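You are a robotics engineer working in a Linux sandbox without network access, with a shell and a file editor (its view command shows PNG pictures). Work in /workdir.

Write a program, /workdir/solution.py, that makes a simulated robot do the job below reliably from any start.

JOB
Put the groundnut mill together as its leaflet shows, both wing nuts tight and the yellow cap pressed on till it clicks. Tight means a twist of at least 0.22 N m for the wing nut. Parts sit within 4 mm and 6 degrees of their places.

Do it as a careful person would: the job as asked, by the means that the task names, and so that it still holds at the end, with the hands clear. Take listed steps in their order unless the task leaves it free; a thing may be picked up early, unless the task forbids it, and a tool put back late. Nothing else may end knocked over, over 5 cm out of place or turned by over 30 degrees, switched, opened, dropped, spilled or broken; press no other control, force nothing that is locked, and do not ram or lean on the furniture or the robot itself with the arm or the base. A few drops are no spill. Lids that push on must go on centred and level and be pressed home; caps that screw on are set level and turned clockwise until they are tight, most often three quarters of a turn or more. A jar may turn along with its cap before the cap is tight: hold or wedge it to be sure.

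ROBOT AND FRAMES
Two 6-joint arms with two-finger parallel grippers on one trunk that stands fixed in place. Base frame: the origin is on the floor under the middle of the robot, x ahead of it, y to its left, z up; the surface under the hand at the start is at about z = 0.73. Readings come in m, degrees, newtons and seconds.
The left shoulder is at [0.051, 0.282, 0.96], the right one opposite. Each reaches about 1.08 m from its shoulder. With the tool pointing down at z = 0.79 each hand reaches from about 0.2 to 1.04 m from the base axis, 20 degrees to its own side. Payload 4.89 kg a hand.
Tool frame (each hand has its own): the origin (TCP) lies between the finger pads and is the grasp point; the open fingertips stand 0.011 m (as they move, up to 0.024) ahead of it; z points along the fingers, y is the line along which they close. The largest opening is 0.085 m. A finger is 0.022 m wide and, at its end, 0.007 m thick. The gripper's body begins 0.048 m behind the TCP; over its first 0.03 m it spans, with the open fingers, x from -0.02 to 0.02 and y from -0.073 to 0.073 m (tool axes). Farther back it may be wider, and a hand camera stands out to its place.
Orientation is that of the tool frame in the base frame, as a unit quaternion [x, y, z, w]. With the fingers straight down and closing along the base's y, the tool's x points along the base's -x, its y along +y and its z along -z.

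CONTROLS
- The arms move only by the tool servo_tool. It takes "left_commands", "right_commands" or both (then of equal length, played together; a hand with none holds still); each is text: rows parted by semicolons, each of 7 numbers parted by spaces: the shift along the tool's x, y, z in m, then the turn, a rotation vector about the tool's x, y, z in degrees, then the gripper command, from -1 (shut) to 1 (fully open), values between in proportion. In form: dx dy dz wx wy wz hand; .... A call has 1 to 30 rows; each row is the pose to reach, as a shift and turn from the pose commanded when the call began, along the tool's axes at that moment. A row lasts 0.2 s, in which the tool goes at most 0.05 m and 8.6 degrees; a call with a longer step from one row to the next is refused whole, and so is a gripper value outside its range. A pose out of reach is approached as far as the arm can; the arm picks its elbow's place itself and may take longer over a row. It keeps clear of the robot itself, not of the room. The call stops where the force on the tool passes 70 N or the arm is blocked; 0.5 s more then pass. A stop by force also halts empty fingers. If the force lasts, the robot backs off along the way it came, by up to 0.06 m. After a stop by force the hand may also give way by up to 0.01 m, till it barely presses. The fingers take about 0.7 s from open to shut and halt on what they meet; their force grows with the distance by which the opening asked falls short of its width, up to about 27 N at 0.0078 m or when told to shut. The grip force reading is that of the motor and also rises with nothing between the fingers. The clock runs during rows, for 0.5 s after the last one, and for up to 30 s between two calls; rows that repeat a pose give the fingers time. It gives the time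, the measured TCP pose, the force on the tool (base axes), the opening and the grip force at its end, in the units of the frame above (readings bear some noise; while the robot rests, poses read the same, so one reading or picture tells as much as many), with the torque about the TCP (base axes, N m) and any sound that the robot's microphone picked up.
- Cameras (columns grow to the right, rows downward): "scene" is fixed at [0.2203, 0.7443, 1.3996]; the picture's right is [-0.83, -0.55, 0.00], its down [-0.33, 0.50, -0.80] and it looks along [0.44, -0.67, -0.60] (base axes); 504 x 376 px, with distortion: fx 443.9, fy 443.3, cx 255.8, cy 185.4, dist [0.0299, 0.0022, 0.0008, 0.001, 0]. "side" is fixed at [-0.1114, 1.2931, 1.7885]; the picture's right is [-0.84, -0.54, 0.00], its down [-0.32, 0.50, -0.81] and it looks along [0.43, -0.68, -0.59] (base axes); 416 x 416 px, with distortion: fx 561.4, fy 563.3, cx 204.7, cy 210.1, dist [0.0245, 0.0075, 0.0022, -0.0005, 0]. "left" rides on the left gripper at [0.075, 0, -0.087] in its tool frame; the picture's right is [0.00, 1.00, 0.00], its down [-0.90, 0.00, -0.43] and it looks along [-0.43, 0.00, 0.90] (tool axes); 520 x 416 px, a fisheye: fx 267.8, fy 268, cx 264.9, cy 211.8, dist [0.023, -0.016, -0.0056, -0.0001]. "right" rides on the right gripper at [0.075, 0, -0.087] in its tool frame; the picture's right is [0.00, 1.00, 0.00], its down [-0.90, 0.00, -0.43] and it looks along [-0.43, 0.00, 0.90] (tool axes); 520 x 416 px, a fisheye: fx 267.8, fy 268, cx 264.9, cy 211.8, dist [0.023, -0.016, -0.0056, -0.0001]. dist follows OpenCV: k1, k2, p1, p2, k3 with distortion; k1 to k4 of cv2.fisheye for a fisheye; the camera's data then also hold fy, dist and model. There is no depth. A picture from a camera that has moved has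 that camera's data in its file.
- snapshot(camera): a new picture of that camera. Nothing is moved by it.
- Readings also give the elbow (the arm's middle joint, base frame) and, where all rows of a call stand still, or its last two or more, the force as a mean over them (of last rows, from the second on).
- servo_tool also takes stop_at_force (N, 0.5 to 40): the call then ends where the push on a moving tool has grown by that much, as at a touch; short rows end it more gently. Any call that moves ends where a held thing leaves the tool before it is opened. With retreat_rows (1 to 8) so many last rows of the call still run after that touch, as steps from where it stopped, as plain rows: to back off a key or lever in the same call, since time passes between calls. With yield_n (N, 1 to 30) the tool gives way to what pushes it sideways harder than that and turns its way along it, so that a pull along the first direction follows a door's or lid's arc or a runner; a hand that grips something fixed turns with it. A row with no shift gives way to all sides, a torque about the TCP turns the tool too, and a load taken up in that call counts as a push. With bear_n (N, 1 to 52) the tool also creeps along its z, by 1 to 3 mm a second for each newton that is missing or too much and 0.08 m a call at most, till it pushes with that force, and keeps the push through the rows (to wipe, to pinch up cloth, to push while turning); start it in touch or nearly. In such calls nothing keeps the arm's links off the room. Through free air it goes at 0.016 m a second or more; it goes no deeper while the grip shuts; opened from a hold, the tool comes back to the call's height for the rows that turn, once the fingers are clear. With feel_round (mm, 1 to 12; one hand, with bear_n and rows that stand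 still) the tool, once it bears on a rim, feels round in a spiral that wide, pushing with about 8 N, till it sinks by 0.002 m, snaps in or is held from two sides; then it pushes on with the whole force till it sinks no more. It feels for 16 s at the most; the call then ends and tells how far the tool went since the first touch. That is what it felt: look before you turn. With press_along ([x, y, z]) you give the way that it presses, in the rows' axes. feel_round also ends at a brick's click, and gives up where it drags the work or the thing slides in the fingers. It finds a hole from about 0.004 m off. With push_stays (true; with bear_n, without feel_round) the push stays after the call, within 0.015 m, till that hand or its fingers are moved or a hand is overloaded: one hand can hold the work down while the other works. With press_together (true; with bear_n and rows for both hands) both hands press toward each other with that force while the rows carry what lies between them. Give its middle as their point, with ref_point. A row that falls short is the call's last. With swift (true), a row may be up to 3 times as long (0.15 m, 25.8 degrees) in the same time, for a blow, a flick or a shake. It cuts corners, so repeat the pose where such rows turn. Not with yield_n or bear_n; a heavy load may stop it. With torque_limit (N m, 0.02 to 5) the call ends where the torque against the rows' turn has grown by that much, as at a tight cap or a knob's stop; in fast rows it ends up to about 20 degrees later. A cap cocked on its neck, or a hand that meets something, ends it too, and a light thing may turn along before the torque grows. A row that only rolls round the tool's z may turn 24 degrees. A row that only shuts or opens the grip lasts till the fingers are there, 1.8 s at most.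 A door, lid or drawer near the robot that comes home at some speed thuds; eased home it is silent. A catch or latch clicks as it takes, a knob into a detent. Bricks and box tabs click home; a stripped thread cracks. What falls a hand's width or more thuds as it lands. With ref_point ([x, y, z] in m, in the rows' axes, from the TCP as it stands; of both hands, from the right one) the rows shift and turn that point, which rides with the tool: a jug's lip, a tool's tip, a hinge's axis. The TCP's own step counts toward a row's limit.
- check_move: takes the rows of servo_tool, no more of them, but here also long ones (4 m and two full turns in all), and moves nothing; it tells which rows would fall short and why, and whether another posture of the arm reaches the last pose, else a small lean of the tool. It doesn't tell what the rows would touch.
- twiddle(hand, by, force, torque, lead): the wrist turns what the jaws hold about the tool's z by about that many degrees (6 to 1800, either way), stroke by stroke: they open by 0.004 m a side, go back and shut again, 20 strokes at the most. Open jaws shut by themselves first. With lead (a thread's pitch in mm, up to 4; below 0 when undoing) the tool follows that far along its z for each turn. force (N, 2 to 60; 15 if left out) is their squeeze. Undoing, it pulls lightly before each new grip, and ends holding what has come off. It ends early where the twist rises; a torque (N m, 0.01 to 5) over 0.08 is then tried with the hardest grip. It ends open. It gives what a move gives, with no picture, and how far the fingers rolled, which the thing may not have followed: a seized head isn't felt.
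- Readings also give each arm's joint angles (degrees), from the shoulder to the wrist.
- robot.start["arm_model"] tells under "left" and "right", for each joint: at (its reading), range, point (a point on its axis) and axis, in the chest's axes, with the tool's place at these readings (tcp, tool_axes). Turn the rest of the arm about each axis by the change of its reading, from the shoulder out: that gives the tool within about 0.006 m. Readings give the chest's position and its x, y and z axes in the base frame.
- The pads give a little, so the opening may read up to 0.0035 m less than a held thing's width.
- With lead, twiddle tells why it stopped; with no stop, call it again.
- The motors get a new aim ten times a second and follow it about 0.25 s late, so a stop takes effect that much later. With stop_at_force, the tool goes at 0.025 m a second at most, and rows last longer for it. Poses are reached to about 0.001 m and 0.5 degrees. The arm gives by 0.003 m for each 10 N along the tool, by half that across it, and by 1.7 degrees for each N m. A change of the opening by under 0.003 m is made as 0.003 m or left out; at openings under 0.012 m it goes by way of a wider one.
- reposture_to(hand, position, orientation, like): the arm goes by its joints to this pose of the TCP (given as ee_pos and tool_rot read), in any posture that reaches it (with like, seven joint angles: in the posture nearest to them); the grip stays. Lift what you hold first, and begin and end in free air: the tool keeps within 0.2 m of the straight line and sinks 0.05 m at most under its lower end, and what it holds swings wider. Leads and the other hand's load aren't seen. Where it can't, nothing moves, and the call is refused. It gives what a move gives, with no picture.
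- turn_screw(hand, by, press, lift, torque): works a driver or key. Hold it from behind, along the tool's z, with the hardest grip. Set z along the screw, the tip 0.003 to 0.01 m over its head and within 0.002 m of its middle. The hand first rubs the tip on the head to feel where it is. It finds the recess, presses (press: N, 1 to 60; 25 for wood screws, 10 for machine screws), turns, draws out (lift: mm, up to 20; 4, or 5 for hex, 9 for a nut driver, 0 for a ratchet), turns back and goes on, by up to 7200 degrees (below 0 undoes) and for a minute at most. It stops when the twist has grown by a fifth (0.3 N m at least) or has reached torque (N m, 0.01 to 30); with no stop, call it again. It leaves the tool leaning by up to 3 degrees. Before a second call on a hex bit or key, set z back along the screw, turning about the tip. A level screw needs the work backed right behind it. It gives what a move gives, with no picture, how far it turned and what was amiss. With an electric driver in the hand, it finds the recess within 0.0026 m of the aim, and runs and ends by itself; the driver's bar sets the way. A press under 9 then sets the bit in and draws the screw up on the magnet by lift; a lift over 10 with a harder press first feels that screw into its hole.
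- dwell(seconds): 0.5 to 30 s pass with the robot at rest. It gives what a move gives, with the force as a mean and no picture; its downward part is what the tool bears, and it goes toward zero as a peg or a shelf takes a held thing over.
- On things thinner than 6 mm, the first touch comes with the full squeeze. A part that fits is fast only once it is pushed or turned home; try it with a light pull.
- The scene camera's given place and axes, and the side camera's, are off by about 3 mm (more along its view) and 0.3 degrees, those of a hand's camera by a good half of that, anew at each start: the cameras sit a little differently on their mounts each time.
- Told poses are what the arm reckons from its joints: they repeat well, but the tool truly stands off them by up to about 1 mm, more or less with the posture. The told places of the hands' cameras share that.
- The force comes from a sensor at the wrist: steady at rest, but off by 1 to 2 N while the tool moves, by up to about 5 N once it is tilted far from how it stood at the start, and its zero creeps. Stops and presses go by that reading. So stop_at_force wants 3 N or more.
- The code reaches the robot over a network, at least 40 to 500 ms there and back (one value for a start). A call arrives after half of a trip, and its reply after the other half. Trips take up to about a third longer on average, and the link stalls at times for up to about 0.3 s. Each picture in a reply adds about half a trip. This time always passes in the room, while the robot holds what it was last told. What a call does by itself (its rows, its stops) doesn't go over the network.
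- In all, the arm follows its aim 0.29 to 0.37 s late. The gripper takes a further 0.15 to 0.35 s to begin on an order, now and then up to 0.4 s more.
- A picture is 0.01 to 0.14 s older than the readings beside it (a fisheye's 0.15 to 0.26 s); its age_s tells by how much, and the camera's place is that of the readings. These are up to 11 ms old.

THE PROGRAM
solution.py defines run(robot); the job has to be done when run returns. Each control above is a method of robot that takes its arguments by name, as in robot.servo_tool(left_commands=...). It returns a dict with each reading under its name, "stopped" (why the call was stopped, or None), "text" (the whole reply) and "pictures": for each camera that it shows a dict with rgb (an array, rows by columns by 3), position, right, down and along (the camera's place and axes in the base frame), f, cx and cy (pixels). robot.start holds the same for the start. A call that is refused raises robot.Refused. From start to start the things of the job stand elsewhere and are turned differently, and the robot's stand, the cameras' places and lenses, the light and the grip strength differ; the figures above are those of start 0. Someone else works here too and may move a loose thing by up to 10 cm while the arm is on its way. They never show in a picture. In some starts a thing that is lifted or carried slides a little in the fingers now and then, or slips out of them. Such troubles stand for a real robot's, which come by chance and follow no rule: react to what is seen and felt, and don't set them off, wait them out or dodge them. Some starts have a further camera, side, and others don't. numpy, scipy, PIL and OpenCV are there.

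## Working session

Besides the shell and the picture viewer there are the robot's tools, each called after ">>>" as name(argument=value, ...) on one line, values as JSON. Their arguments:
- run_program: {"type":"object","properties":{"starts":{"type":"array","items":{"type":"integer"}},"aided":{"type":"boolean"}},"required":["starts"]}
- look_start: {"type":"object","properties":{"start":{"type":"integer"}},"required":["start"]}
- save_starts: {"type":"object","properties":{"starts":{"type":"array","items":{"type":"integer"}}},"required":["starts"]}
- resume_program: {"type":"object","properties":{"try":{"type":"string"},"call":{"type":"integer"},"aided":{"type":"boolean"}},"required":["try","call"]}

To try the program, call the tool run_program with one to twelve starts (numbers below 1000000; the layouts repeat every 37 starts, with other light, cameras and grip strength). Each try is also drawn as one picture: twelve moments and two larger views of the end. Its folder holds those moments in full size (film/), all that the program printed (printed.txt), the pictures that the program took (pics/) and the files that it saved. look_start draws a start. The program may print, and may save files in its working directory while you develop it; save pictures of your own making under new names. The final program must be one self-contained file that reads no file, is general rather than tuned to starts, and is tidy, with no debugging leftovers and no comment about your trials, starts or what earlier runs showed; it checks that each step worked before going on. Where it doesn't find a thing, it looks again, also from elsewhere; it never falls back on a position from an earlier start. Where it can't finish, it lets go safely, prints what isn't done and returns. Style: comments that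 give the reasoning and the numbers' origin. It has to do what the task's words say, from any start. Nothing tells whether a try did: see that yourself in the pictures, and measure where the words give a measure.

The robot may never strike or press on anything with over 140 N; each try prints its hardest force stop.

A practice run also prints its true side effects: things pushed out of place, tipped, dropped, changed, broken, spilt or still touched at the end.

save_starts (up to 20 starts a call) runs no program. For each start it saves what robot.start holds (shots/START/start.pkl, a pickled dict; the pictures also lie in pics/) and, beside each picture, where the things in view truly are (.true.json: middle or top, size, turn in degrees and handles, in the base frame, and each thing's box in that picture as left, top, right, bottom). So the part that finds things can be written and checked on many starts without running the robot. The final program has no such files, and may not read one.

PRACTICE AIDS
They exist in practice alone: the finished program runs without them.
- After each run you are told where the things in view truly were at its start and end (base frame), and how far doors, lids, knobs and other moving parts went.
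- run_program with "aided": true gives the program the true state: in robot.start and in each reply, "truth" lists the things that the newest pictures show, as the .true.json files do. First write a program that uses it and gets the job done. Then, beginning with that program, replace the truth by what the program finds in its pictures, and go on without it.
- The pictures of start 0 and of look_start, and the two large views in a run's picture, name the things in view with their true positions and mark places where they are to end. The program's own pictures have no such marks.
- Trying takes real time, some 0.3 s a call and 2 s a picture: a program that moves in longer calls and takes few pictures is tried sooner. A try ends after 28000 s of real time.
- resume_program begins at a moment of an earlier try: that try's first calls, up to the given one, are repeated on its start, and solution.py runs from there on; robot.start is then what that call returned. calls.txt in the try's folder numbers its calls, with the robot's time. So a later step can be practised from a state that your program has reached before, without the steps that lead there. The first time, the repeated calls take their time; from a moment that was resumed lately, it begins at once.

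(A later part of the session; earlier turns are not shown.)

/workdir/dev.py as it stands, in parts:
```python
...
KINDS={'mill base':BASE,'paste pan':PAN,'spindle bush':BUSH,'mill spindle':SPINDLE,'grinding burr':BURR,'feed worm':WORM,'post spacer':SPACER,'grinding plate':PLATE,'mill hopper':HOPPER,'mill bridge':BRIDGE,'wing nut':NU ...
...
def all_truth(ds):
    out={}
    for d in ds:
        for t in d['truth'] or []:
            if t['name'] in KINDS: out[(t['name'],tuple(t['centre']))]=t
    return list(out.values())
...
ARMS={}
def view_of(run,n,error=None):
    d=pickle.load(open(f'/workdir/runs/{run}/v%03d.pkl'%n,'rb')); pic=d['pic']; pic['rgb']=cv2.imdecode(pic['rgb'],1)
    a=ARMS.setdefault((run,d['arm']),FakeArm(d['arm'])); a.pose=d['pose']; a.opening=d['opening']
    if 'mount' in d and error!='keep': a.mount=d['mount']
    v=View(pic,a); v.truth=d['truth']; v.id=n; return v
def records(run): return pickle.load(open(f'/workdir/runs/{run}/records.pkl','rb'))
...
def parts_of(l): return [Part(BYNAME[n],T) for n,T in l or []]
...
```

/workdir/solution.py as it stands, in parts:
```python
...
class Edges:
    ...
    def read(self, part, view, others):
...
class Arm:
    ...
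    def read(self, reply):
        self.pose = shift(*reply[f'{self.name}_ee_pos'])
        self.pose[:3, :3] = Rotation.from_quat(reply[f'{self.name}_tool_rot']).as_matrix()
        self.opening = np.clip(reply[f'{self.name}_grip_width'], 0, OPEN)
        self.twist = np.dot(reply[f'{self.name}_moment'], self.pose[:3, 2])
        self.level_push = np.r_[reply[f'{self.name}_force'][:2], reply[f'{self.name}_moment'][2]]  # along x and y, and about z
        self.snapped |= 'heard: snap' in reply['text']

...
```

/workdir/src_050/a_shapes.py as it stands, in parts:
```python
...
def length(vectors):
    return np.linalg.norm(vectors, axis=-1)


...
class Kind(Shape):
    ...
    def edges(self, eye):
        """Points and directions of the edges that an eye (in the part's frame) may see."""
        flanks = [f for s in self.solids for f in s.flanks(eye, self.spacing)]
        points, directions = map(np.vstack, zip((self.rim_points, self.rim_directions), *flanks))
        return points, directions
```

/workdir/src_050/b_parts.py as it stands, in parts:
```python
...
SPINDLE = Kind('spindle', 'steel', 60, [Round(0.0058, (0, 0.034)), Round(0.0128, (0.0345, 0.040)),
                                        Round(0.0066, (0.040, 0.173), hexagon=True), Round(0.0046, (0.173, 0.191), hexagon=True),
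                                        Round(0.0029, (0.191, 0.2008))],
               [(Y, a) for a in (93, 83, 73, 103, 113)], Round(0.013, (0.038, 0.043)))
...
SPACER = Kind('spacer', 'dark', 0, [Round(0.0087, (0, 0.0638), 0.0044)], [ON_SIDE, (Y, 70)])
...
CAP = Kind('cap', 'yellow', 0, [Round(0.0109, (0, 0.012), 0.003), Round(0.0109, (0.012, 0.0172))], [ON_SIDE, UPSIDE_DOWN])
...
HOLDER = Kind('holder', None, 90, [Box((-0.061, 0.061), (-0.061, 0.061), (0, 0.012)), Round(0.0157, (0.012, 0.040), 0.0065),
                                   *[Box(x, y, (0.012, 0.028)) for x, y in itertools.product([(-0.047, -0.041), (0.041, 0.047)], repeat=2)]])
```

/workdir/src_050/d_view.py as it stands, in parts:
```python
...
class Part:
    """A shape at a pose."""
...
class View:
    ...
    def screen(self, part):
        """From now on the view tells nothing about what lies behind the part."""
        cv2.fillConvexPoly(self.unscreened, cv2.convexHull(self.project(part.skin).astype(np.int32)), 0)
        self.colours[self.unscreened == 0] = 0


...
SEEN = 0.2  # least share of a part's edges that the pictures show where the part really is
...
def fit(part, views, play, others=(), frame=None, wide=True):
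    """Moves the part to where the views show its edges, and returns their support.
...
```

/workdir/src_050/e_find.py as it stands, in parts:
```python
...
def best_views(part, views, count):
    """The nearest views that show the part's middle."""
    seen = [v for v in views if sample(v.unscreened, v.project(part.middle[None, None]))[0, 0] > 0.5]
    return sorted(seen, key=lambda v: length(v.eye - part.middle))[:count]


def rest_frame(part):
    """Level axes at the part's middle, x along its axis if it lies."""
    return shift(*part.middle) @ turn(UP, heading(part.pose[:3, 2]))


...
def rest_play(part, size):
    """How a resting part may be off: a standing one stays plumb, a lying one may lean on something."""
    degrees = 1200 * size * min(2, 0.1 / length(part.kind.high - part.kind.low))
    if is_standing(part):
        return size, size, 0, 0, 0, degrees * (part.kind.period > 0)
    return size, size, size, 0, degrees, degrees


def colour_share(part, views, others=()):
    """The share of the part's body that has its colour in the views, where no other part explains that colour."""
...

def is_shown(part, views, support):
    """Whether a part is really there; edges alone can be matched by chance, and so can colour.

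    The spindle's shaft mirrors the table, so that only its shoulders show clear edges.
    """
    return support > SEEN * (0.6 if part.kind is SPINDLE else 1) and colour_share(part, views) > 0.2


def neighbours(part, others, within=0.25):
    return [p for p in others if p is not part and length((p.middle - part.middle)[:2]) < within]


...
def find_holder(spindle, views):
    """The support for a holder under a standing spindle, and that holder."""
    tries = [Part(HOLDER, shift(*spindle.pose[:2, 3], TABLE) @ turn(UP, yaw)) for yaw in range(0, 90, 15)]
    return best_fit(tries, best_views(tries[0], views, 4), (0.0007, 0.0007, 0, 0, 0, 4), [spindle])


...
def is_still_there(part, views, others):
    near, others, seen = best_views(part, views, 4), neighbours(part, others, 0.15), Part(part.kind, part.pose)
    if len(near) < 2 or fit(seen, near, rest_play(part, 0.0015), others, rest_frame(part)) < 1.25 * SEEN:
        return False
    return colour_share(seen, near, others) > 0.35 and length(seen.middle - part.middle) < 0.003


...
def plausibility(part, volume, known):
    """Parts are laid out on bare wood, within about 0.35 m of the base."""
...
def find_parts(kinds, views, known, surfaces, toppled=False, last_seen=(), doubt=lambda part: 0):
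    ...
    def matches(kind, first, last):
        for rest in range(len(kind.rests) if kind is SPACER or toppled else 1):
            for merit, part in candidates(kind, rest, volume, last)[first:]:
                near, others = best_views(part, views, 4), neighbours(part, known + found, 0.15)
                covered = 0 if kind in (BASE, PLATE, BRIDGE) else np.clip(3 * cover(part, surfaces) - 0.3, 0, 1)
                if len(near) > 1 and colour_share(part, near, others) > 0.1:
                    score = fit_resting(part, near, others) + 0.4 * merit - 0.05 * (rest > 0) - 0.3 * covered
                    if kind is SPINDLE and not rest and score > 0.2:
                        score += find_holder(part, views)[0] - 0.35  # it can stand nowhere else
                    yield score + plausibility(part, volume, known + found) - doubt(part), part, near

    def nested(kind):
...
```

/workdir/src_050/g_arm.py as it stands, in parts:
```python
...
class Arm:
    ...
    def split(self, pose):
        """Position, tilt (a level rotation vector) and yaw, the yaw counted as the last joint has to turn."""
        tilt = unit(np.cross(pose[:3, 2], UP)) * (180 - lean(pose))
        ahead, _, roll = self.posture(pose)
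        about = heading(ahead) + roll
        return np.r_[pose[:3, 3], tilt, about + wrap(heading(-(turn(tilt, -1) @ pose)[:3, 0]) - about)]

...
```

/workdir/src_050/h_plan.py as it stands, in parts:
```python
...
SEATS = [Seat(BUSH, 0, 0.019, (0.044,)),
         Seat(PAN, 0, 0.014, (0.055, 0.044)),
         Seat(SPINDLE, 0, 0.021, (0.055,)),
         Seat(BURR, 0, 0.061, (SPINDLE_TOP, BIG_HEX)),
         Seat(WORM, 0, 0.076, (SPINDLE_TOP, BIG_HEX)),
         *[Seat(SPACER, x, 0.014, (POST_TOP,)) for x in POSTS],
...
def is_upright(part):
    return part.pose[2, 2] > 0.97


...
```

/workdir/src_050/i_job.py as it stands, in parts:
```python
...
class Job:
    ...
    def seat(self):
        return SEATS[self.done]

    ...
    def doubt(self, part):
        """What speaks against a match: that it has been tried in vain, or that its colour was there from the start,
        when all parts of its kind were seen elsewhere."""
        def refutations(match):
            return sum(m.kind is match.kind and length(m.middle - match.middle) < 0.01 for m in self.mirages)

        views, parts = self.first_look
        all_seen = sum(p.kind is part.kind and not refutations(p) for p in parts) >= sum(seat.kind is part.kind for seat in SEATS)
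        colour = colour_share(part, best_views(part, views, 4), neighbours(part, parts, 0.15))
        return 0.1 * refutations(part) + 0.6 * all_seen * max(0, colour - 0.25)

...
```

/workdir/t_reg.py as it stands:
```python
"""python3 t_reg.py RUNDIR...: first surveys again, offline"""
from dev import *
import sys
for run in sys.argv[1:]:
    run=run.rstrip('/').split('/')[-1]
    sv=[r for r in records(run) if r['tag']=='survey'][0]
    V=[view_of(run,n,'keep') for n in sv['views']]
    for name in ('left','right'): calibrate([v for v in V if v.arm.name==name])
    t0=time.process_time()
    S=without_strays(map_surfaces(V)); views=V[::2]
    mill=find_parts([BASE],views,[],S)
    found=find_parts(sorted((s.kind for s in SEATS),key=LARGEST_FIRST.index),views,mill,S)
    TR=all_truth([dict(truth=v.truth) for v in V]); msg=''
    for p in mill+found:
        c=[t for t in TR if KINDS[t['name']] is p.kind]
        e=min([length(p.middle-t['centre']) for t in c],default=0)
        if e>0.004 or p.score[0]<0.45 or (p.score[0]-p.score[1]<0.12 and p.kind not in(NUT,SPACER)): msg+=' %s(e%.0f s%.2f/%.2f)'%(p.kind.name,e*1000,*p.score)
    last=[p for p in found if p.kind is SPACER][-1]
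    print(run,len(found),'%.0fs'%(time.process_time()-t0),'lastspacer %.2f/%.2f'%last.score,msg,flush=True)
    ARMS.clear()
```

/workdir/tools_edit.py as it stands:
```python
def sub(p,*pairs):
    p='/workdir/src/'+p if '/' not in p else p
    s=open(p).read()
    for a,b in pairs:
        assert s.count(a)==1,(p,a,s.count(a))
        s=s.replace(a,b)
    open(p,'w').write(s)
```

```bash
cd /workdir; cat > t_keep.py <<'EOF'
from dev import *
import sys
for run in sys.argv[1:]:
    run=run.rstrip('/').split('/')[-1]
    try: R=records(run)
    except FileNotFoundError: continue
    sv=[r for r in R if r['tag']=='survey']; fd=[r for r in R if r['tag']=='found']
    if len(sv)<2: continue
    first=parts_of(fd[0]['loose'])
    for s,f in list(zip(sv,fd))[1:3]:
        V=[view_of(run,n) for n in s['views'][::2]]
        mill=parts_of(f['mill'])
        for v,p in itertools.product(V,mill[1:]): v.screen(p)
        TR=all_truth([dict(truth=v.truth) for v in V])
        now=mill+parts_of(f['loose'])
        for p in first:
            if p.kind is HOLDER: continue
            c=[length(p.middle-t['centre']) for t in TR if KINDS[t['name']] is p.kind]
            if not c and p.kind is CAP: continue
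            e=min(c,default=1)
            near=best_views(p,V,4)
            if len(near)<2: continue
            others=[o for o in neighbours(p,now,0.15) if not(o.kind is p.kind and length(o.middle-p.middle)<0.006)]
            q=Part(p.kind,p.pose); sup=fit(q,near,rest_play(p,0.0015),others,rest_frame(p))
            print(run,int(s['t']),p.kind.name.replace(' ','_'),'THERE' if e<0.004 else 'GONE','%.2f %.2f %.1f'%(sup,colour_share(q,near,others),1000*length(q.middle-p.middle)),'e%.0f'%(e*1000),flush=True)
    ARMS.clear()
EOF
ls -d runs/041* runs/043* runs/050* runs/035* | xargs -P2 -n4 python3 t_keep.py > o1.txt 2>&1; wc -l o1.txt
echo THERE weak; awk '$4=="THERE" && ($5<0.3 || $6<0.4 || $7>2.5)' o1.txt; echo GONE strong; awk '$4=="GONE" && ($5>0.22)' o1.txt
```

```text
448 o1.txt
THERE weak
041_start411 808 hopper THERE 0.79 0.83 5.3 e4
043_start427 326 spacer THERE 0.65 0.22 0.6 e1
043_start427 495 spacer THERE 0.62 0.22 0.4 e1
050_start427 307 spindle THERE 0.42 0.29 1.4 e2
050_start427 307 spacer THERE 0.57 0.27 0.9 e3
050_start427 436 spindle THERE 0.45 0.27 1.0 e2
050_start427 436 spacer THERE 0.61 0.25 0.7 e3
GONE strong
035_start370 377 wing_nut GONE 0.23 0.69 1.7 e5
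035_start370 890 wing_nut GONE 0.24 0.67 3.6 e5
041_start408 707 wing_nut GONE 0.43 0.71 3.2 e4
043_start423 376 spacer GONE 0.48 0.34 1.1 e75
041_start411 808 wing_nut GONE 0.28 0.74 2.9 e6
043_start423 638 spacer GONE 0.41 0.35 0.8 e75
043_start424 250 wing_nut GONE 0.45 0.71 0.7 e4
043_start428 662 wing_nut GONE 0.23 0.59 0.4 e7
043_start430 493 crank GONE 0.25 0.80 0.6 e17
043_start430 493 spacer GONE 0.33 0.47 0.4 e142
043_start430 618 crank GONE 0.24 0.17 0.3 e17
043_start430 618 spacer GONE 0.32 0.49 1.4 e142
050_start432 283 spacer GONE 0.68 0.84 0.9 e4
050_start432 400 spacer GONE 0.66 0.85 0.5 e4
```

```bash
cd /workdir; grep spindle o1.txt | awk '{print $4,$5,$6,$7}' | sort | tr '\n' ';'; echo; awk '$4=="GONE" && $5>0.15 && $5<=0.22' o1.txt; grep -h "SEATED" runs/04[13]*/log.txt runs/050*/log.txt | awk '{for(i=1;i<=NF;i++){if($i=="sup")s=$(i+1); if($i=="colour")c=$(i+1)}; if(c<0.3) print $3,s,c}' | sort | tr '\n' ';'
```

```text
GONE 0.08 0.00 1.8;GONE 0.08 0.00 4.1;GONE 0.09 0.00 1.9;GONE 0.09 0.00 2.3;GONE 0.09 0.00 2.9;GONE 0.09 0.00 3.7;GONE 0.09 0.00 3.8;GONE 0.09 0.00 4.1;GONE 0.10 0.00 2.6;GONE 0.11 0.00 2.2;GONE 0.11 0.00 2.3;GONE 0.11 0.00 3.6;GONE 0.11 0.00 3.8;GONE 0.11 0.00 4.4;GONE 0.13 0.00 2.8;GONE 0.13 0.00 3.5;GONE 0.13 0.00 5.1;GONE 0.14 0.00 5.5;GONE 0.16 0.00 6.1;GONE 0.17 0.00 5.8;GONE 0.18 0.00 5.6;THERE 0.33 0.48 0.5;THERE 0.35 0.57 0.3;THERE 0.36 0.42 0.5;THERE 0.36 0.44 0.6;THERE 0.36 0.50 0.5;THERE 0.42 0.29 1.4;THERE 0.45 0.27 1.0;
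035_start380 1055 spindle GONE 0.17 0.00 5.8 e193
035_start380 1512 spindle GONE 0.16 0.00 6.1 e193
043_start425 573 spindle GONE 0.18 0.00 5.6 e214
043_start425 909 plate GONE 0.16 0.00 2.8 e198
cap 0.10 0.0;cap 0.11 0.0012;cap 0.12 0.0;cap 0.12 0.0;cap 0.12 0.0;cap 0.12 0.0;cap 0.13 0.0;cap 0.14 0.0;hopper 0.20 0.0715;hopper 0.20 0.1177;plate 0.18 0.1953;plate 0.20 0.1371;spacer 0.16 0.1295;spacer 0.16 0.1321;spacer 0.16 0.1533;spacer 0.16 0.1702;spacer 0.17 0.0701;spacer 0.17 0.0743;spacer 0.17 0.1634;spacer 0.18 0.0739;spacer 0.20 0.1019;spacer 0.21 0.1877;spacer 0.22 0.1043;spacer 0.22 0.1051;spacer 0.22 0.1311;spacer 0.28 0.257;spindle 0.10 0.0;spindle 0.10 0.0004;spindle 0.10 0.0011;spindle 0.10 0.0022;spindle 0.11 0.0;spindle 0.11 0.0001;spindle 0.12 0.0127;spindle 0.15 0.1261;spindle 0.15 0.2861;spindle 0.15 0.294;spindle 0.16 0.2109;spindle 0.16 0.2947;spindle 0.17 0.0891;wing 0.36 0.2801;worm 0.03 0.1839;worm 0.04 0.2075;worm 0.05 0.2108;worm 0.05 0.2323;worm 0.06 0.1985;worm 0.06 0.2285;worm 0.21 0.2379;worm 0.21 0.2414;worm 0.22 0.2338;worm 0.22 0.2377;worm 0.22 0.2403;worm 0.22 0.2538;
```

```bash
cd /workdir; cat > e1.py <<'EOF'
from tools_edit import sub
sub('e_find.py',
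('''def is_shown(part, views, support):
    """Whether a part is really there; edges alone can be matched by chance, and so can colour.

    The spindle's shaft mirrors the table, so that only its shoulders show clear edges.
    """
    return support > SEEN * (0.6 if part.kind is SPINDLE else 1) and colour_share(part, views) > 0.2
''','''def is_shown(part, views, support, colour=0.2, others=()):
    """Whether a part is really there. Chance can match up to 0.4 of its edges; the more show beyond that, the less colour it takes.

    The spindle's shaft mirrors the table, so that only its shoulders show clear edges.
    """
    support /= 0.6 if part.kind is SPINDLE else 1
    return support > SEEN and colour_share(part, views, others) >= colour * min(1, (0.7 - support) / 0.3)
'''),
('''    if len(near) < 2 or fit(seen, near, rest_play(part, 0.0015), others, rest_frame(part)) < 1.25 * SEEN:
        return False
    return colour_share(seen, near, others) > 0.35 and length(seen.middle - part.middle) < 0.003
''','''    support = fit(seen, near, rest_play(part, 0.0015), others, rest_frame(part)) if len(near) > 1 else 0
    return support > 1.25 * SEEN and is_shown(seen, near, support, 0.35, others) and length(seen.middle - part.middle) < 0.003
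'''),
('''                    if kind is SPINDLE and not rest and score > 0.2:
                        score += find_holder(part, views)[0] - 0.35  # it can stand nowhere else
                    yield score + plausibility(part, volume, known + found) - doubt(part), part, near
''','''                    if kind is SPINDLE and not rest:
                        # It can stand only in its holder, which is a surer sign than the colour of its small collar.
                        score, near = score - 0.35 + (find_holder(part, views)[0] if score > 0.2 else 0), None
                    yield score + plausibility(part, volume, known + found) - doubt(part), part, near
'''))
sub('i_job.py',
('''        """What speaks against a match: that it has been tried in vain, or that its colour was there from the start,
        when all parts of its kind were seen elsewhere."""
''','''        """What speaks against a match: that it has been tried in vain, or that its colour was there from the start,
        unless it can be a part that was overlooked then."""
'''),
('''        all_seen = sum(p.kind is part.kind and not refutations(p) for p in parts) >= sum(seat.kind is part.kind for seat in SEATS)
''','''        one_missed = sum(p.kind is part.kind and not refutations(p) for p in parts) < sum(seat.kind is part.kind for seat in SEATS)
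        overlooked = one_missed and (is_upright(part) or part.kind is SPACER)
'''),
('0.6 * all_seen * max(0, colour - 0.25)','0.6 * (not overlooked) * max(0, colour - 0.25)'))
EOF
python3 e1.py; cat o0.txt | wc -l; (sed 's/ .*//' o0.txt | head -60) | tr '\n' ' '
```

```text
36
runs/033_start14 runs/033_start24 runs/033_start27 runs/033_start28 runs/033_start30 runs/033_start31 runs/033_start32 runs/033_start35 runs/035_start370 runs/035_start371 runs/035_start372 runs/035_start373 runs/035_start374 runs/035_start375 runs/035_start376 runs/035_start377 runs/035_start378 runs/035_start379 runs/035_start380 runs/035_start381 runs/041_start408 runs/041_start410 runs/041_start411 runs/041_start413 runs/041_start416 runs/041_start419 runs/041_start420 runs/041_start422 runs/043_start423 runs/043_start424 runs/043_start425 runs/043_start426 runs/043_start427 runs/043_start428 runs/043_start429 runs/043_start430 
```

```bash
cd /workdir; sed -i "s/    last=\[p for p in found if p.kind is SPACER\]\[-1\]/    last=[p for p in found if p.kind is SPACER][-1]; msg+=' | spindle %.2f\/%.2f'%[p for p in found if p.kind is SPINDLE][0].score/" t_reg.py; ls -d runs/033* runs/035* runs/041* runs/043* runs/050* | while read d; do [ -f $d/records.pkl ] && echo $d; done > o0.txt; wc -l o0.txt; cat o0.txt | timeout 570 xargs -P2 -n3 python3 t_reg.py 2>&1 | tail -50
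```

```text
39 o0.txt
033_start28 16 26s lastspacer 0.70/0.26  | spindle 0.80/0.07
033_start14 16 34s lastspacer 0.25/0.24  spacer(e140 s0.25/0.24) | spindle 0.89/0.17
033_start30 16 24s lastspacer 0.78/0.31  | spindle 1.04/0.10
033_start24 16 23s lastspacer 0.59/0.20  spacer(e6 s0.79/0.79) | spindle 0.80/0.15
033_start31 16 24s lastspacer 0.75/0.22  | spindle 0.87/0.17
033_start27 16 24s lastspacer 0.71/0.20  | spindle 0.97/0.16
033_start32 16 23s lastspacer 0.60/0.27  | spindle 0.82/0.14
035_start372 16 25s lastspacer 0.67/0.27  | spindle 0.92/0.11
033_start35 16 25s lastspacer 0.72/0.25  | spindle 0.79/0.16
035_start375 16 26s lastspacer 0.78/0.24  | spindle 0.75/0.14
035_start370 16 25s lastspacer 0.64/0.23  | spindle 0.70/0.08
035_start377 16 25s lastspacer 0.61/0.27  | spindle 0.69/0.12
035_start378 16 28s lastspacer 0.61/0.57  | spindle 0.77/0.19
041_start408 16 28s lastspacer 0.67/0.63  | spindle 0.77/0.07
035_start380 16 26s lastspacer 0.71/0.27  | spindle 0.86/0.11
041_start410 16 26s lastspacer 0.57/0.25  | spindle 0.78/0.17
035_start381 16 24s lastspacer 0.69/0.25  | spindle 0.73/0.13
041_start411 16 24s lastspacer 0.66/0.31  | spindle 0.75/0.16
041_start413 16 25s lastspacer 0.59/0.22  spacer(e4 s0.59/0.59) | spindle 0.61/0.10
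041_start420 16 24s lastspacer 0.60/0.25  | spindle 0.77/0.13
041_start416 16 24s lastspacer 0.64/0.26  | spindle 0.65/0.10
041_start422 16 26s lastspacer 0.72/0.25  | spindle 0.81/0.10
041_start419 16 23s lastspacer 0.88/0.24  | spindle 1.00/0.15
043_start423 16 24s lastspacer 0.41/0.35  spacer(e2 s0.41/0.35) | spindle 0.80/0.09
043_start424 16 26s lastspacer 0.53/0.28  | spindle 0.81/0.08
043_start427 16 39s lastspacer 0.41/0.28  spacer(e4 s0.41/0.28) | spindle 0.58/0.23
043_start425 16 24s lastspacer 0.63/0.56  | spindle 0.81/0.17
043_start426 16 23s lastspacer 0.64/0.24  | spindle 0.72/0.08
043_start428 16 23s lastspacer 0.61/0.23  | spindle 0.64/0.09
043_start429 16 23s lastspacer 0.67/0.27  | spindle 0.73/0.13
043_start430 16 24s lastspacer 0.69/0.36  | spindle 0.87/0.17
050_start421 16 23s lastspacer 0.54/0.26  | spindle 0.70/0.10
050_start427 16 37s lastspacer 0.40/0.29  spacer(e3 s0.40/0.29) | spindle 0.61/0.24
050_start423 16 23s lastspacer 0.46/0.35  | spindle 0.80/0.10
050_start431 16 21s lastspacer 0.74/0.21  | spindle 0.83/0.12
050_start433 16 23s lastspacer 0.65/0.32  | spindle 0.77/0.15
050_start432 16 22s lastspacer 0.76/0.68  | spindle 0.76/0.06
050_start434 16 25s lastspacer 0.63/0.27  | spindle 1.04/0.15
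050_start435 16 24s lastspacer 0.64/0.28  | spindle 0.81/0.09
```

```bash
cd /workdir; python3 build.py; python3 -c "import ast;ast.parse(open('solution.py').read())"
```

```text
2347 lines
```

>>> run_program(starts=[436,437,438,439,440,441,442,443], aided=true)

```text
start 436: the program ran to its end; ended at 1463 s after 606 calls; force stops 0; side effects: none; picture: runs/051_start436/film.png
truly, at the start (base frame, m): mill base middle [0.84, 0.019, 0.823], turned 72.0 degrees; paste pan middle [0.883, 0.261, 0.747], turned 47.0 degrees; spindle bush middle [0.665, 0.135, 0.748], turned -83.0 degrees; mill spindle middle [0.85, -0.18, 0.843], turned -90.0 degrees; grinding burr middle [0.579, 0.278, 0.737], turned -81.0 degrees; feed worm middle [0.615, 0.176, 0.75], turned -2.0 degrees; post spacer middle [0.928, -0.12, 0.762], turned 149.0 degrees; post spacer middle [0.927, -0.254, 0.762], turned 17.0 degrees; post spacer middle [0.603, -0.062, 0.762], turned 152.0 degrees; post spacer middle [0.748, -0.12, 0.762], turned 16.0 degrees; grinding plate middle [0.689, 0.01, 0.736], turned -86.0 degrees; mill hopper middle [0.724, 0.249, 0.76], turned 126.0 degrees; mill bridge middle [0.568, -0.077, 0.736], turned -86.0 degrees; mill crank middle [0.656, -0.171, 0.759], turned 104.0 degrees; wing nut middle [0.954, -0.044, 0.739], turned 116.0 degrees; wing nut middle [0.583, -0.204, 0.739], turned -115.0 degrees
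truly, at the end (base frame, m): mill base middle [0.84, 0.019, 0.823], turned 72.0 degrees; paste pan middle [0.841, 0.019, 0.761], turned 29.0 degrees; spindle bush middle [0.841, 0.02, 0.767], turned -101.0 degrees; mill spindle middle [0.841, 0.019, 0.852], turned -110.0 degrees; grinding burr middle [0.841, 0.019, 0.799], turned -110.0 degrees; feed worm middle [0.84, 0.019, 0.826], turned -49.0 degrees; post spacer middle [0.862, 0.084, 0.776], turned 132.0 degrees; post spacer middle [0.862, 0.084, 0.853], turned 40.0 degrees; post spacer middle [0.819, -0.045, 0.776], turned 162.0 degrees; post spacer middle [0.819, -0.046, 0.853], turned 14.0 degrees; grinding plate middle [0.84, 0.019, 0.814], turned 72.0 degrees; mill hopper middle [0.84, 0.02, 0.841], turned 109.0 degrees; mill bridge middle [0.841, 0.02, 0.891], turned -109.0 degrees; mill crank middle [0.856, 0.06, 0.952], turned 70.0 degrees; wing nut middle [0.862, 0.084, 0.906], turned 101.0 degrees; wing nut middle [0.819, -0.045, 0.906], turned -138.0 degrees
The mill is together.

start 437: the program ran to its end; ended at 1356 s after 585 calls; force stops 0; side effects: none; picture: runs/051_start437/film.png
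truly, at the start (base frame, m): mill base middle [0.733, 0.231, 0.823], turned -90.0 degrees; paste pan middle [0.806, 0.472, 0.747], turned -97.0 degrees; spindle bush middle [0.836, 0.218, 0.748], turned 125.0 degrees; mill spindle middle [0.748, 0.015, 0.843], turned -93.0 degrees; grinding burr middle [0.521, 0.451, 0.737], turned -173.0 degrees; feed worm middle [0.719, 0.523, 0.75], turned 10.0 degrees; post spacer middle [0.837, 0.319, 0.762], turned -126.0 degrees; post spacer middle [0.696, 0.363, 0.762], turned 132.0 degrees; post spacer middle [0.819, -0.007, 0.762], turned 36.0 degrees; post spacer middle [0.87, 0.02, 0.762], turned 138.0 degrees; grinding plate middle [0.591, 0.212, 0.736], turned 98.0 degrees; mill hopper middle [0.631, 0.476, 0.76], turned -102.0 degrees; mill bridge middle [0.498, 0.238, 0.736], turned -101.0 degrees; mill crank middle [0.785, 0.112, 0.759], turned -3.0 degrees; wing nut middle [0.569, 0.333, 0.739], turned -5.0 degrees; wing nut middle [0.49, 0.043, 0.739], turned 29.0 degrees
truly, at the end (base frame, m): mill base middle [0.733, 0.231, 0.823], turned -90.0 degrees; paste pan middle [0.734, 0.231, 0.761], turned -142.0 degrees; spindle bush middle [0.733, 0.231, 0.767], turned 132.0 degrees; mill spindle middle [0.733, 0.231, 0.852], turned -90.0 degrees; grinding burr middle [0.733, 0.231, 0.799], turned 150.0 degrees; feed worm middle [0.733, 0.231, 0.826], turned -31.0 degrees; post spacer middle [0.733, 0.299, 0.853], turned -126.0 degrees; post spacer middle [0.733, 0.163, 0.776], turned 111.0 degrees; post spacer middle [0.733, 0.163, 0.853], turned 50.0 degrees; post spacer middle [0.733, 0.299, 0.776], turned 133.0 degrees; grinding plate middle [0.734, 0.231, 0.814], turned 90.0 degrees; mill hopper middle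 [0.733, 0.23, 0.841], turned -118.0 degrees; mill bridge middle [0.734, 0.231, 0.891], turned -90.0 degrees; mill crank middle [0.734, 0.187, 0.952], turned -90.0 degrees; wing nut middle [0.733, 0.299, 0.906], turned -43.0 degrees; wing nut middle [0.733, 0.163, 0.906], turned 14.0 degrees
The mill is together.

start 438: the program ran to its end; ended at 1449 s after 638 calls; force stops 0; side effects: none; picture: runs/051_start438/film.png
truly, at the start (base frame, m): mill base middle [0.75, 0.153, 0.823], turned -88.0 degrees; paste pan middle [0.843, 0.357, 0.747], turned 24.0 degrees; spindle bush middle [0.945, 0.379, 0.748], turned -104.0 degrees; mill spindle middle [0.753, -0.02, 0.843], turned -88.0 degrees; grinding burr middle [0.518, 0.467, 0.737], turned -64.0 degrees; feed worm middle [0.532, 0.399, 0.75], turned 173.0 degrees; post spacer middle [0.903, 0.245, 0.762], turned -60.0 degrees; post spacer middle [0.656, -0.115, 0.762], turned -51.0 degrees; post spacer middle [0.6, 0.251, 0.762], turned -64.0 degrees; post spacer middle [0.851, 0.059, 0.762], turned 103.0 degrees; grinding plate middle [0.633, 0.203, 0.736], turned -88.0 degrees; mill hopper middle [0.646, 0.365, 0.76], turned -138.0 degrees; mill bridge middle [0.524, 0.18, 0.736], turned -85.0 degrees; mill crank middle [0.591, -0.046, 0.759], turned -88.0 degrees; wing nut middle [0.607, 0.08, 0.739], turned -103.0 degrees; wing nut middle [0.541, -0.008, 0.739], turned -117.0 degrees
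truly, at the end (base frame, m): mill base middle [0.75, 0.153, 0.823], turned -89.0 degrees; paste pan middle [0.75, 0.153, 0.761], turned 10.0 degrees; spindle bush middle [0.75, 0.153, 0.767], turned -118.0 degrees; mill spindle middle [0.75, 0.153, 0.852], turned -89.0 degrees; grinding burr middle [0.75, 0.153, 0.799], turned -89.0 degrees; feed worm middle [0.75, 0.153, 0.826], turned 151.0 degrees; post spacer middle [0.749, 0.221, 0.853], turned -44.0 degrees; post spacer middle [0.748, 0.221, 0.776], turned -32.0 degrees; post spacer middle [0.751, 0.085, 0.776], turned -76.0 degrees; post spacer middle [0.751, 0.085, 0.853], turned 104.0 degrees; grinding plate middle [0.749, 0.153, 0.814], turned -89.0 degrees; mill hopper middle [0.75, 0.152, 0.841], turned -153.0 degrees; mill bridge middle [0.75, 0.153, 0.891], turned -89.0 degrees; mill crank middle [0.75, 0.11, 0.952], turned -89.0 degrees; wing nut middle [0.748, 0.221, 0.906], turned -120.0 degrees; wing nut middle [0.751, 0.085, 0.906], turned -133.0 degrees
Trying again: the crank slipped out of the fingers.
The mill is together.

start 439: the program ran to its end; ended at 1403 s after 617 calls; force stops 0; side effects: none; picture: runs/051_start439/film.png
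truly, at the start (base frame, m): mill base middle [0.713, 0.064, 0.823], turned -92.0 degrees; paste pan middle [0.789, 0.257, 0.747], turned -30.0 degrees; spindle bush middle [0.481, 0.367, 0.748], turned -62.0 degrees; mill spindle middle [0.805, -0.122, 0.843], turned -87.0 degrees; grinding burr middle [0.506, 0.233, 0.737], turned -127.0 degrees; feed worm middle [0.825, 0.129, 0.75], turned -114.0 degrees; post spacer middle [0.833, -0.218, 0.762], turned -103.0 degrees; post spacer middle [0.663, -0.201, 0.762], turned -83.0 degrees; post spacer middle [0.501, -0.131, 0.762], turned -50.0 degrees; post spacer middle [0.484, -0.192, 0.762], turned -114.0 degrees; grinding plate middle [0.556, 0.092, 0.736], turned -85.0 degrees; mill hopper middle [0.614, 0.336, 0.76], turned -95.0 degrees; mill bridge middle [0.475, 0.055, 0.736], turned 92.0 degrees; mill crank middle [0.55, -0.11, 0.759], turned -94.0 degrees; wing nut middle [0.479, -0.073, 0.739], turned 31.0 degrees; wing nut middle [0.812, 0.049, 0.739], turned 38.0 degrees
truly, at the end (base frame, m): mill base middle [0.712, 0.064, 0.823], turned -93.0 degrees; paste pan middle [0.713, 0.063, 0.761], turned -48.0 degrees; spindle bush middle [0.713, 0.064, 0.767], turned -97.0 degrees; mill spindle middle [0.713, 0.064, 0.852], turned -94.0 degrees; grinding burr middle [0.713, 0.064, 0.799], turned -148.0 degrees; feed worm middle [0.713, 0.064, 0.826], turned -148.0 degrees; post spacer middle [0.716, 0.132, 0.853], turned -62.0 degrees; post spacer middle [0.71, -0.004, 0.776], turned -51.0 degrees; post spacer middle [0.716, 0.132, 0.776], turned -20.0 degrees; post spacer middle [0.709, -0.003, 0.853], turned -86.0 degrees; grinding plate middle [0.713, 0.065, 0.814], turned -93.0 degrees;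 mill hopper middle [0.713, 0.064, 0.841], turned -113.0 degrees; mill bridge middle [0.713, 0.064, 0.891], turned 87.0 degrees; mill crank middle [0.71, 0.021, 0.952], turned -94.0 degrees; wing nut middle [0.709, -0.004, 0.906], turned 1.0 degrees; wing nut middle [0.716, 0.132, 0.906], turned 72.0 degrees
The mill is together.

start 440: the program ran to its end; ended at 1360 s after 590 calls; force stops 0; side effects: none; picture: runs/051_start440/film.png
truly, at the start (base frame, m): mill base middle [0.878, 0.117, 0.823], turned -90.0 degrees; paste pan middle [0.907, 0.328, 0.747], turned -20.0 degrees; spindle bush middle [0.854, -0.006, 0.748], turned -8.0 degrees; mill spindle middle [0.846, -0.136, 0.843], turned -91.0 degrees; grinding burr middle [0.61, 0.265, 0.737], turned 107.0 degrees; feed worm middle [0.692, 0.189, 0.75], turned 59.0 degrees; post spacer middle [0.68, -0.038, 0.762], turned -116.0 degrees; post spacer middle [0.963, -0.121, 0.762], turned -36.0 degrees; post spacer middle [0.622, 0.019, 0.762], turned 39.0 degrees; post spacer middle [0.614, -0.199, 0.762], turned 133.0 degrees; grinding plate middle [0.717, 0.038, 0.736], turned -86.0 degrees; mill hopper middle [0.767, 0.298, 0.76], turned -90.0 degrees; mill bridge middle [0.596, 0.107, 0.736], turned -67.0 degrees; mill crank middle [0.697, -0.142, 0.759], turned -66.0 degrees; wing nut middle [0.605, -0.131, 0.739], turned -135.0 degrees; wing nut middle [0.942, -0.042, 0.739], turned 5.0 degrees
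truly, at the end (base frame, m): mill base middle [0.878, 0.118, 0.823], turned -90.0 degrees; paste pan middle [0.878, 0.117, 0.761], turned -34.0 degrees; spindle bush middle [0.878, 0.117, 0.767], turned 7.0 degrees; mill spindle middle [0.878, 0.117, 0.852], turned -90.0 degrees; grinding burr middle [0.878, 0.117, 0.799], turned 91.0 degrees; feed worm middle [0.878, 0.117, 0.826], turned 31.0 degrees; post spacer middle [0.878, 0.186, 0.776], turned -99.0 degrees; post spacer middle [0.878, 0.186, 0.853], turned -31.0 degrees; post spacer middle [0.878, 0.049, 0.776], turned 66.0 degrees; post spacer middle [0.878, 0.05, 0.853], turned 162.0 degrees; grinding plate middle [0.878, 0.118, 0.814], turned -90.0 degrees; mill hopper middle [0.878, 0.118, 0.841], turned -105.0 degrees; mill bridge middle [0.879, 0.117, 0.891], turned -90.0 degrees; mill crank middle [0.878, 0.074, 0.952], turned -90.0 degrees; wing nut middle [0.878, 0.05, 0.906], turned 178.0 degrees; wing nut middle [0.878, 0.186, 0.906], turned -12.0 degrees
The mill is together.

start 441: the program ran to its end; ended at 1342 s after 592 calls; force stops 0; side effects: none; picture: runs/051_start441/film.png
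truly, at the start (base frame, m): mill base middle [0.86, 0.148, 0.823], turned -6.0 degrees; paste pan middle [0.87, 0.365, 0.747], turned -91.0 degrees; spindle bush middle [0.571, 0.482, 0.748], turned 158.0 degrees; mill spindle middle [0.834, -0.003, 0.843], turned -90.0 degrees; grinding burr middle [0.59, 0.331, 0.737], turned 73.0 degrees; feed worm middle [0.767, 0.457, 0.75], turned -12.0 degrees; post spacer middle [0.715, 0.089, 0.762], turned 149.0 degrees; post spacer middle [0.866, 0.263, 0.762], turned -42.0 degrees; post spacer middle [0.961, 0.052, 0.762], turned -111.0 degrees; post spacer middle [0.725, -0.041, 0.762], turned -51.0 degrees; grinding plate middle [0.697, 0.175, 0.736], turned -88.0 degrees; mill hopper middle [0.703, 0.367, 0.76], turned 163.0 degrees; mill bridge middle [0.589, 0.197, 0.736], turned -103.0 degrees; mill crank middle [0.641, -0.056, 0.759], turned 167.0 degrees; wing nut middle [0.656, 0.039, 0.739], turned 106.0 degrees; wing nut middle [1.02, -0.085, 0.739], turned 57.0 degrees
truly, at the end (base frame, m): mill base middle [0.86, 0.148, 0.823], turned -6.0 degrees; paste pan middle [0.86, 0.147, 0.761], turned -112.0 degrees; spindle bush middle [0.86, 0.148, 0.767], turned 127.0 degrees; mill spindle middle [0.859, 0.148, 0.852], turned -127.0 degrees; grinding burr middle [0.86, 0.148, 0.799], turned 55.0 degrees; feed worm middle [0.86, 0.148, 0.826], turned -65.0 degrees; post spacer middle [0.927, 0.141, 0.776], turned 169.0 degrees; post spacer middle [0.792, 0.155, 0.853], turned -78.0 degrees; post spacer middle [0.928, 0.141, 0.853], turned -140.0 degrees; post spacer middle [0.793, 0.155, 0.776], turned -33.0 degrees; grinding plate middle [0.86, 0.148, 0.814], turned -6.0 degrees; mill hopper middle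 [0.86, 0.148, 0.841], turned 141.0 degrees; mill bridge middle [0.86, 0.148, 0.891], turned 174.0 degrees; mill crank middle [0.816, 0.152, 0.952], turned 173.0 degrees; wing nut middle [0.928, 0.141, 0.906], turned 103.0 degrees; wing nut middle [0.793, 0.155, 0.906], turned 68.0 degrees
The mill is together.

start 442: the program ran to its end; ended at 1331 s after 570 calls; force stops 0; side effects: none; picture: runs/051_start442/film.png
truly, at the start (base frame, m): mill base middle [0.827, 0.158, 0.823], turned 123.0 degrees; paste pan middle [0.813, 0.354, 0.747], turned -79.0 degrees; spindle bush middle [0.826, 0.487, 0.748], turned 92.0 degrees; mill spindle middle [0.796, -0.028, 0.843], turned -89.0 degrees; grinding burr middle [0.526, 0.438, 0.737], turned 0.0 degrees; feed worm middle [0.722, 0.413, 0.75], turned -84.0 degrees; post spacer middle [0.918, 0.003, 0.762], turned 157.0 degrees; post spacer middle [0.664, 0.204, 0.762], turned 58.0 degrees; post spacer middle [0.88, -0.03, 0.762], turned -13.0 degrees; post spacer middle [0.778, -0.081, 0.774], turned 68.0 degrees; grinding plate middle [0.644, 0.161, 0.736], turned -75.0 degrees; mill hopper middle [0.635, 0.421, 0.76], turned -95.0 degrees; mill bridge middle [0.549, 0.204, 0.736], turned -94.0 degrees; mill crank middle [0.532, -0.125, 0.759], turned 83.0 degrees; wing nut middle [0.667, 0.012, 0.739], turned -69.0 degrees; wing nut middle [0.659, -0.057, 0.739], turned 177.0 degrees
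truly, at the end (base frame, m): mill base middle [0.826, 0.158, 0.823], turned 123.0 degrees; paste pan middle [0.827, 0.158, 0.761], turned -91.0 degrees; spindle bush middle [0.826, 0.157, 0.767], turned 66.0 degrees; mill spindle middle [0.826, 0.157, 0.852], turned -117.0 degrees; grinding burr middle [0.826, 0.157, 0.798], turned -54.0 degrees; feed worm middle [0.826, 0.157, 0.826], turned -114.0 degrees; post spacer middle [0.79, 0.214, 0.853], turned 144.0 degrees; post spacer middle [0.864, 0.1, 0.776], turned 52.0 degrees; post spacer middle [0.863, 0.101, 0.853], turned -25.0 degrees; post spacer middle [0.789, 0.215, 0.776], turned 98.0 degrees; grinding plate middle [0.827, 0.157, 0.814], turned -57.0 degrees; mill hopper middle [0.826, 0.157, 0.841], turned -108.0 degrees; mill bridge middle [0.827, 0.157, 0.891], turned -57.0 degrees; mill crank middle [0.803, 0.193, 0.952], turned 123.0 degrees; wing nut middle [0.789, 0.215, 0.906], turned -89.0 degrees; wing nut middle [0.864, 0.101, 0.906], turned 167.0 degrees
The mill is together.

start 443: the program ran to its end; ended at 1901 s after 866 calls; force stops 0; side effects: none; picture: runs/051_start443/film.png
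truly, at the start (base frame, m): mill base middle [0.769, 0.066, 0.823], turned -83.0 degrees; paste pan middle [0.859, 0.33, 0.747], turned -17.0 degrees; spindle bush middle [0.635, 0.322, 0.748], turned 24.0 degrees; mill spindle middle [0.853, -0.125, 0.843], turned -77.0 degrees; grinding burr middle [0.542, 0.321, 0.737], turned 66.0 degrees; feed worm middle [0.872, 0.131, 0.75], turned 159.0 degrees; post spacer middle [0.694, 0.074, 0.748], turned -116.0 degrees; post spacer middle [0.563, -0.036, 0.762], turned 85.0 degrees; post spacer middle [0.588, -0.031, 0.739], turned -124.0 degrees; post spacer middle [0.76, -0.207, 0.762], turned 18.0 degrees; grinding plate middle [0.639, 0.036, 0.736], turned -85.0 degrees; mill hopper middle [0.668, 0.226, 0.76], turned 172.0 degrees; mill bridge middle [0.55, 0.075, 0.736], turned -90.0 degrees; mill crank middle [0.582, -0.168, 0.759], turned 38.0 degrees; wing nut middle [0.695, -0.105, 0.739], turned -120.0 degrees; wing nut middle [0.754, -0.158, 0.739], turned 94.0 degrees
truly, at the end (base frame, m): mill base middle [0.769, 0.066, 0.823], turned -83.0 degrees; paste pan middle [0.77, 0.066, 0.761], turned -40.0 degrees; spindle bush middle [0.769, 0.066, 0.767], turned -3.0 degrees; mill spindle middle [0.769, 0.066, 0.852], turned -66.0 degrees; grinding burr middle [0.769, 0.066, 0.798], turned 56.0 degrees; feed worm middle [0.769, 0.066, 0.826], turned 176.0 degrees; post spacer middle [0.777, -0.001, 0.776], turned -149.0 degrees; post spacer middle [0.762, 0.134, 0.776], turned 104.0 degrees; post spacer middle [0.587, -0.033, 0.739], turned -124.0 degrees; post spacer middle [0.777, -0.001, 0.853], turned 40.0 degrees; grinding plate middle [0.769, 0.066, 0.814], turned -83.0 degrees; mill hopper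 middle [0.77, 0.066, 0.841], turned 162.0 degrees; mill bridge middle [0.55, 0.075, 0.736], turned -90.0 degrees; mill crank middle [0.582, -0.168, 0.759], turned 38.0 degrees; wing nut middle [0.695, -0.105, 0.739], turned -120.0 degrees; wing nut middle [0.754, -0.158, 0.739], turned 94.0 degrees
Trying again: the spacer is not where it was.
Trying again: the spacer is not where it was.
Trying again: the spacer is not where it was.
Trying again: the spacer cannot be taken.
Trying again: the spacer is not where it was.
Trying again: the spacer is not to be seen.
Trying again: the spacer is not where it was.
Trying again: the spacer cannot be taken.
Trying again: the spacer is not where it was.
Trying again: the spacer cannot be taken.
Not done, because the spacer cannot be taken. Still to mount: spacer, bridge, wing nut, wing nut, crank, cap
```

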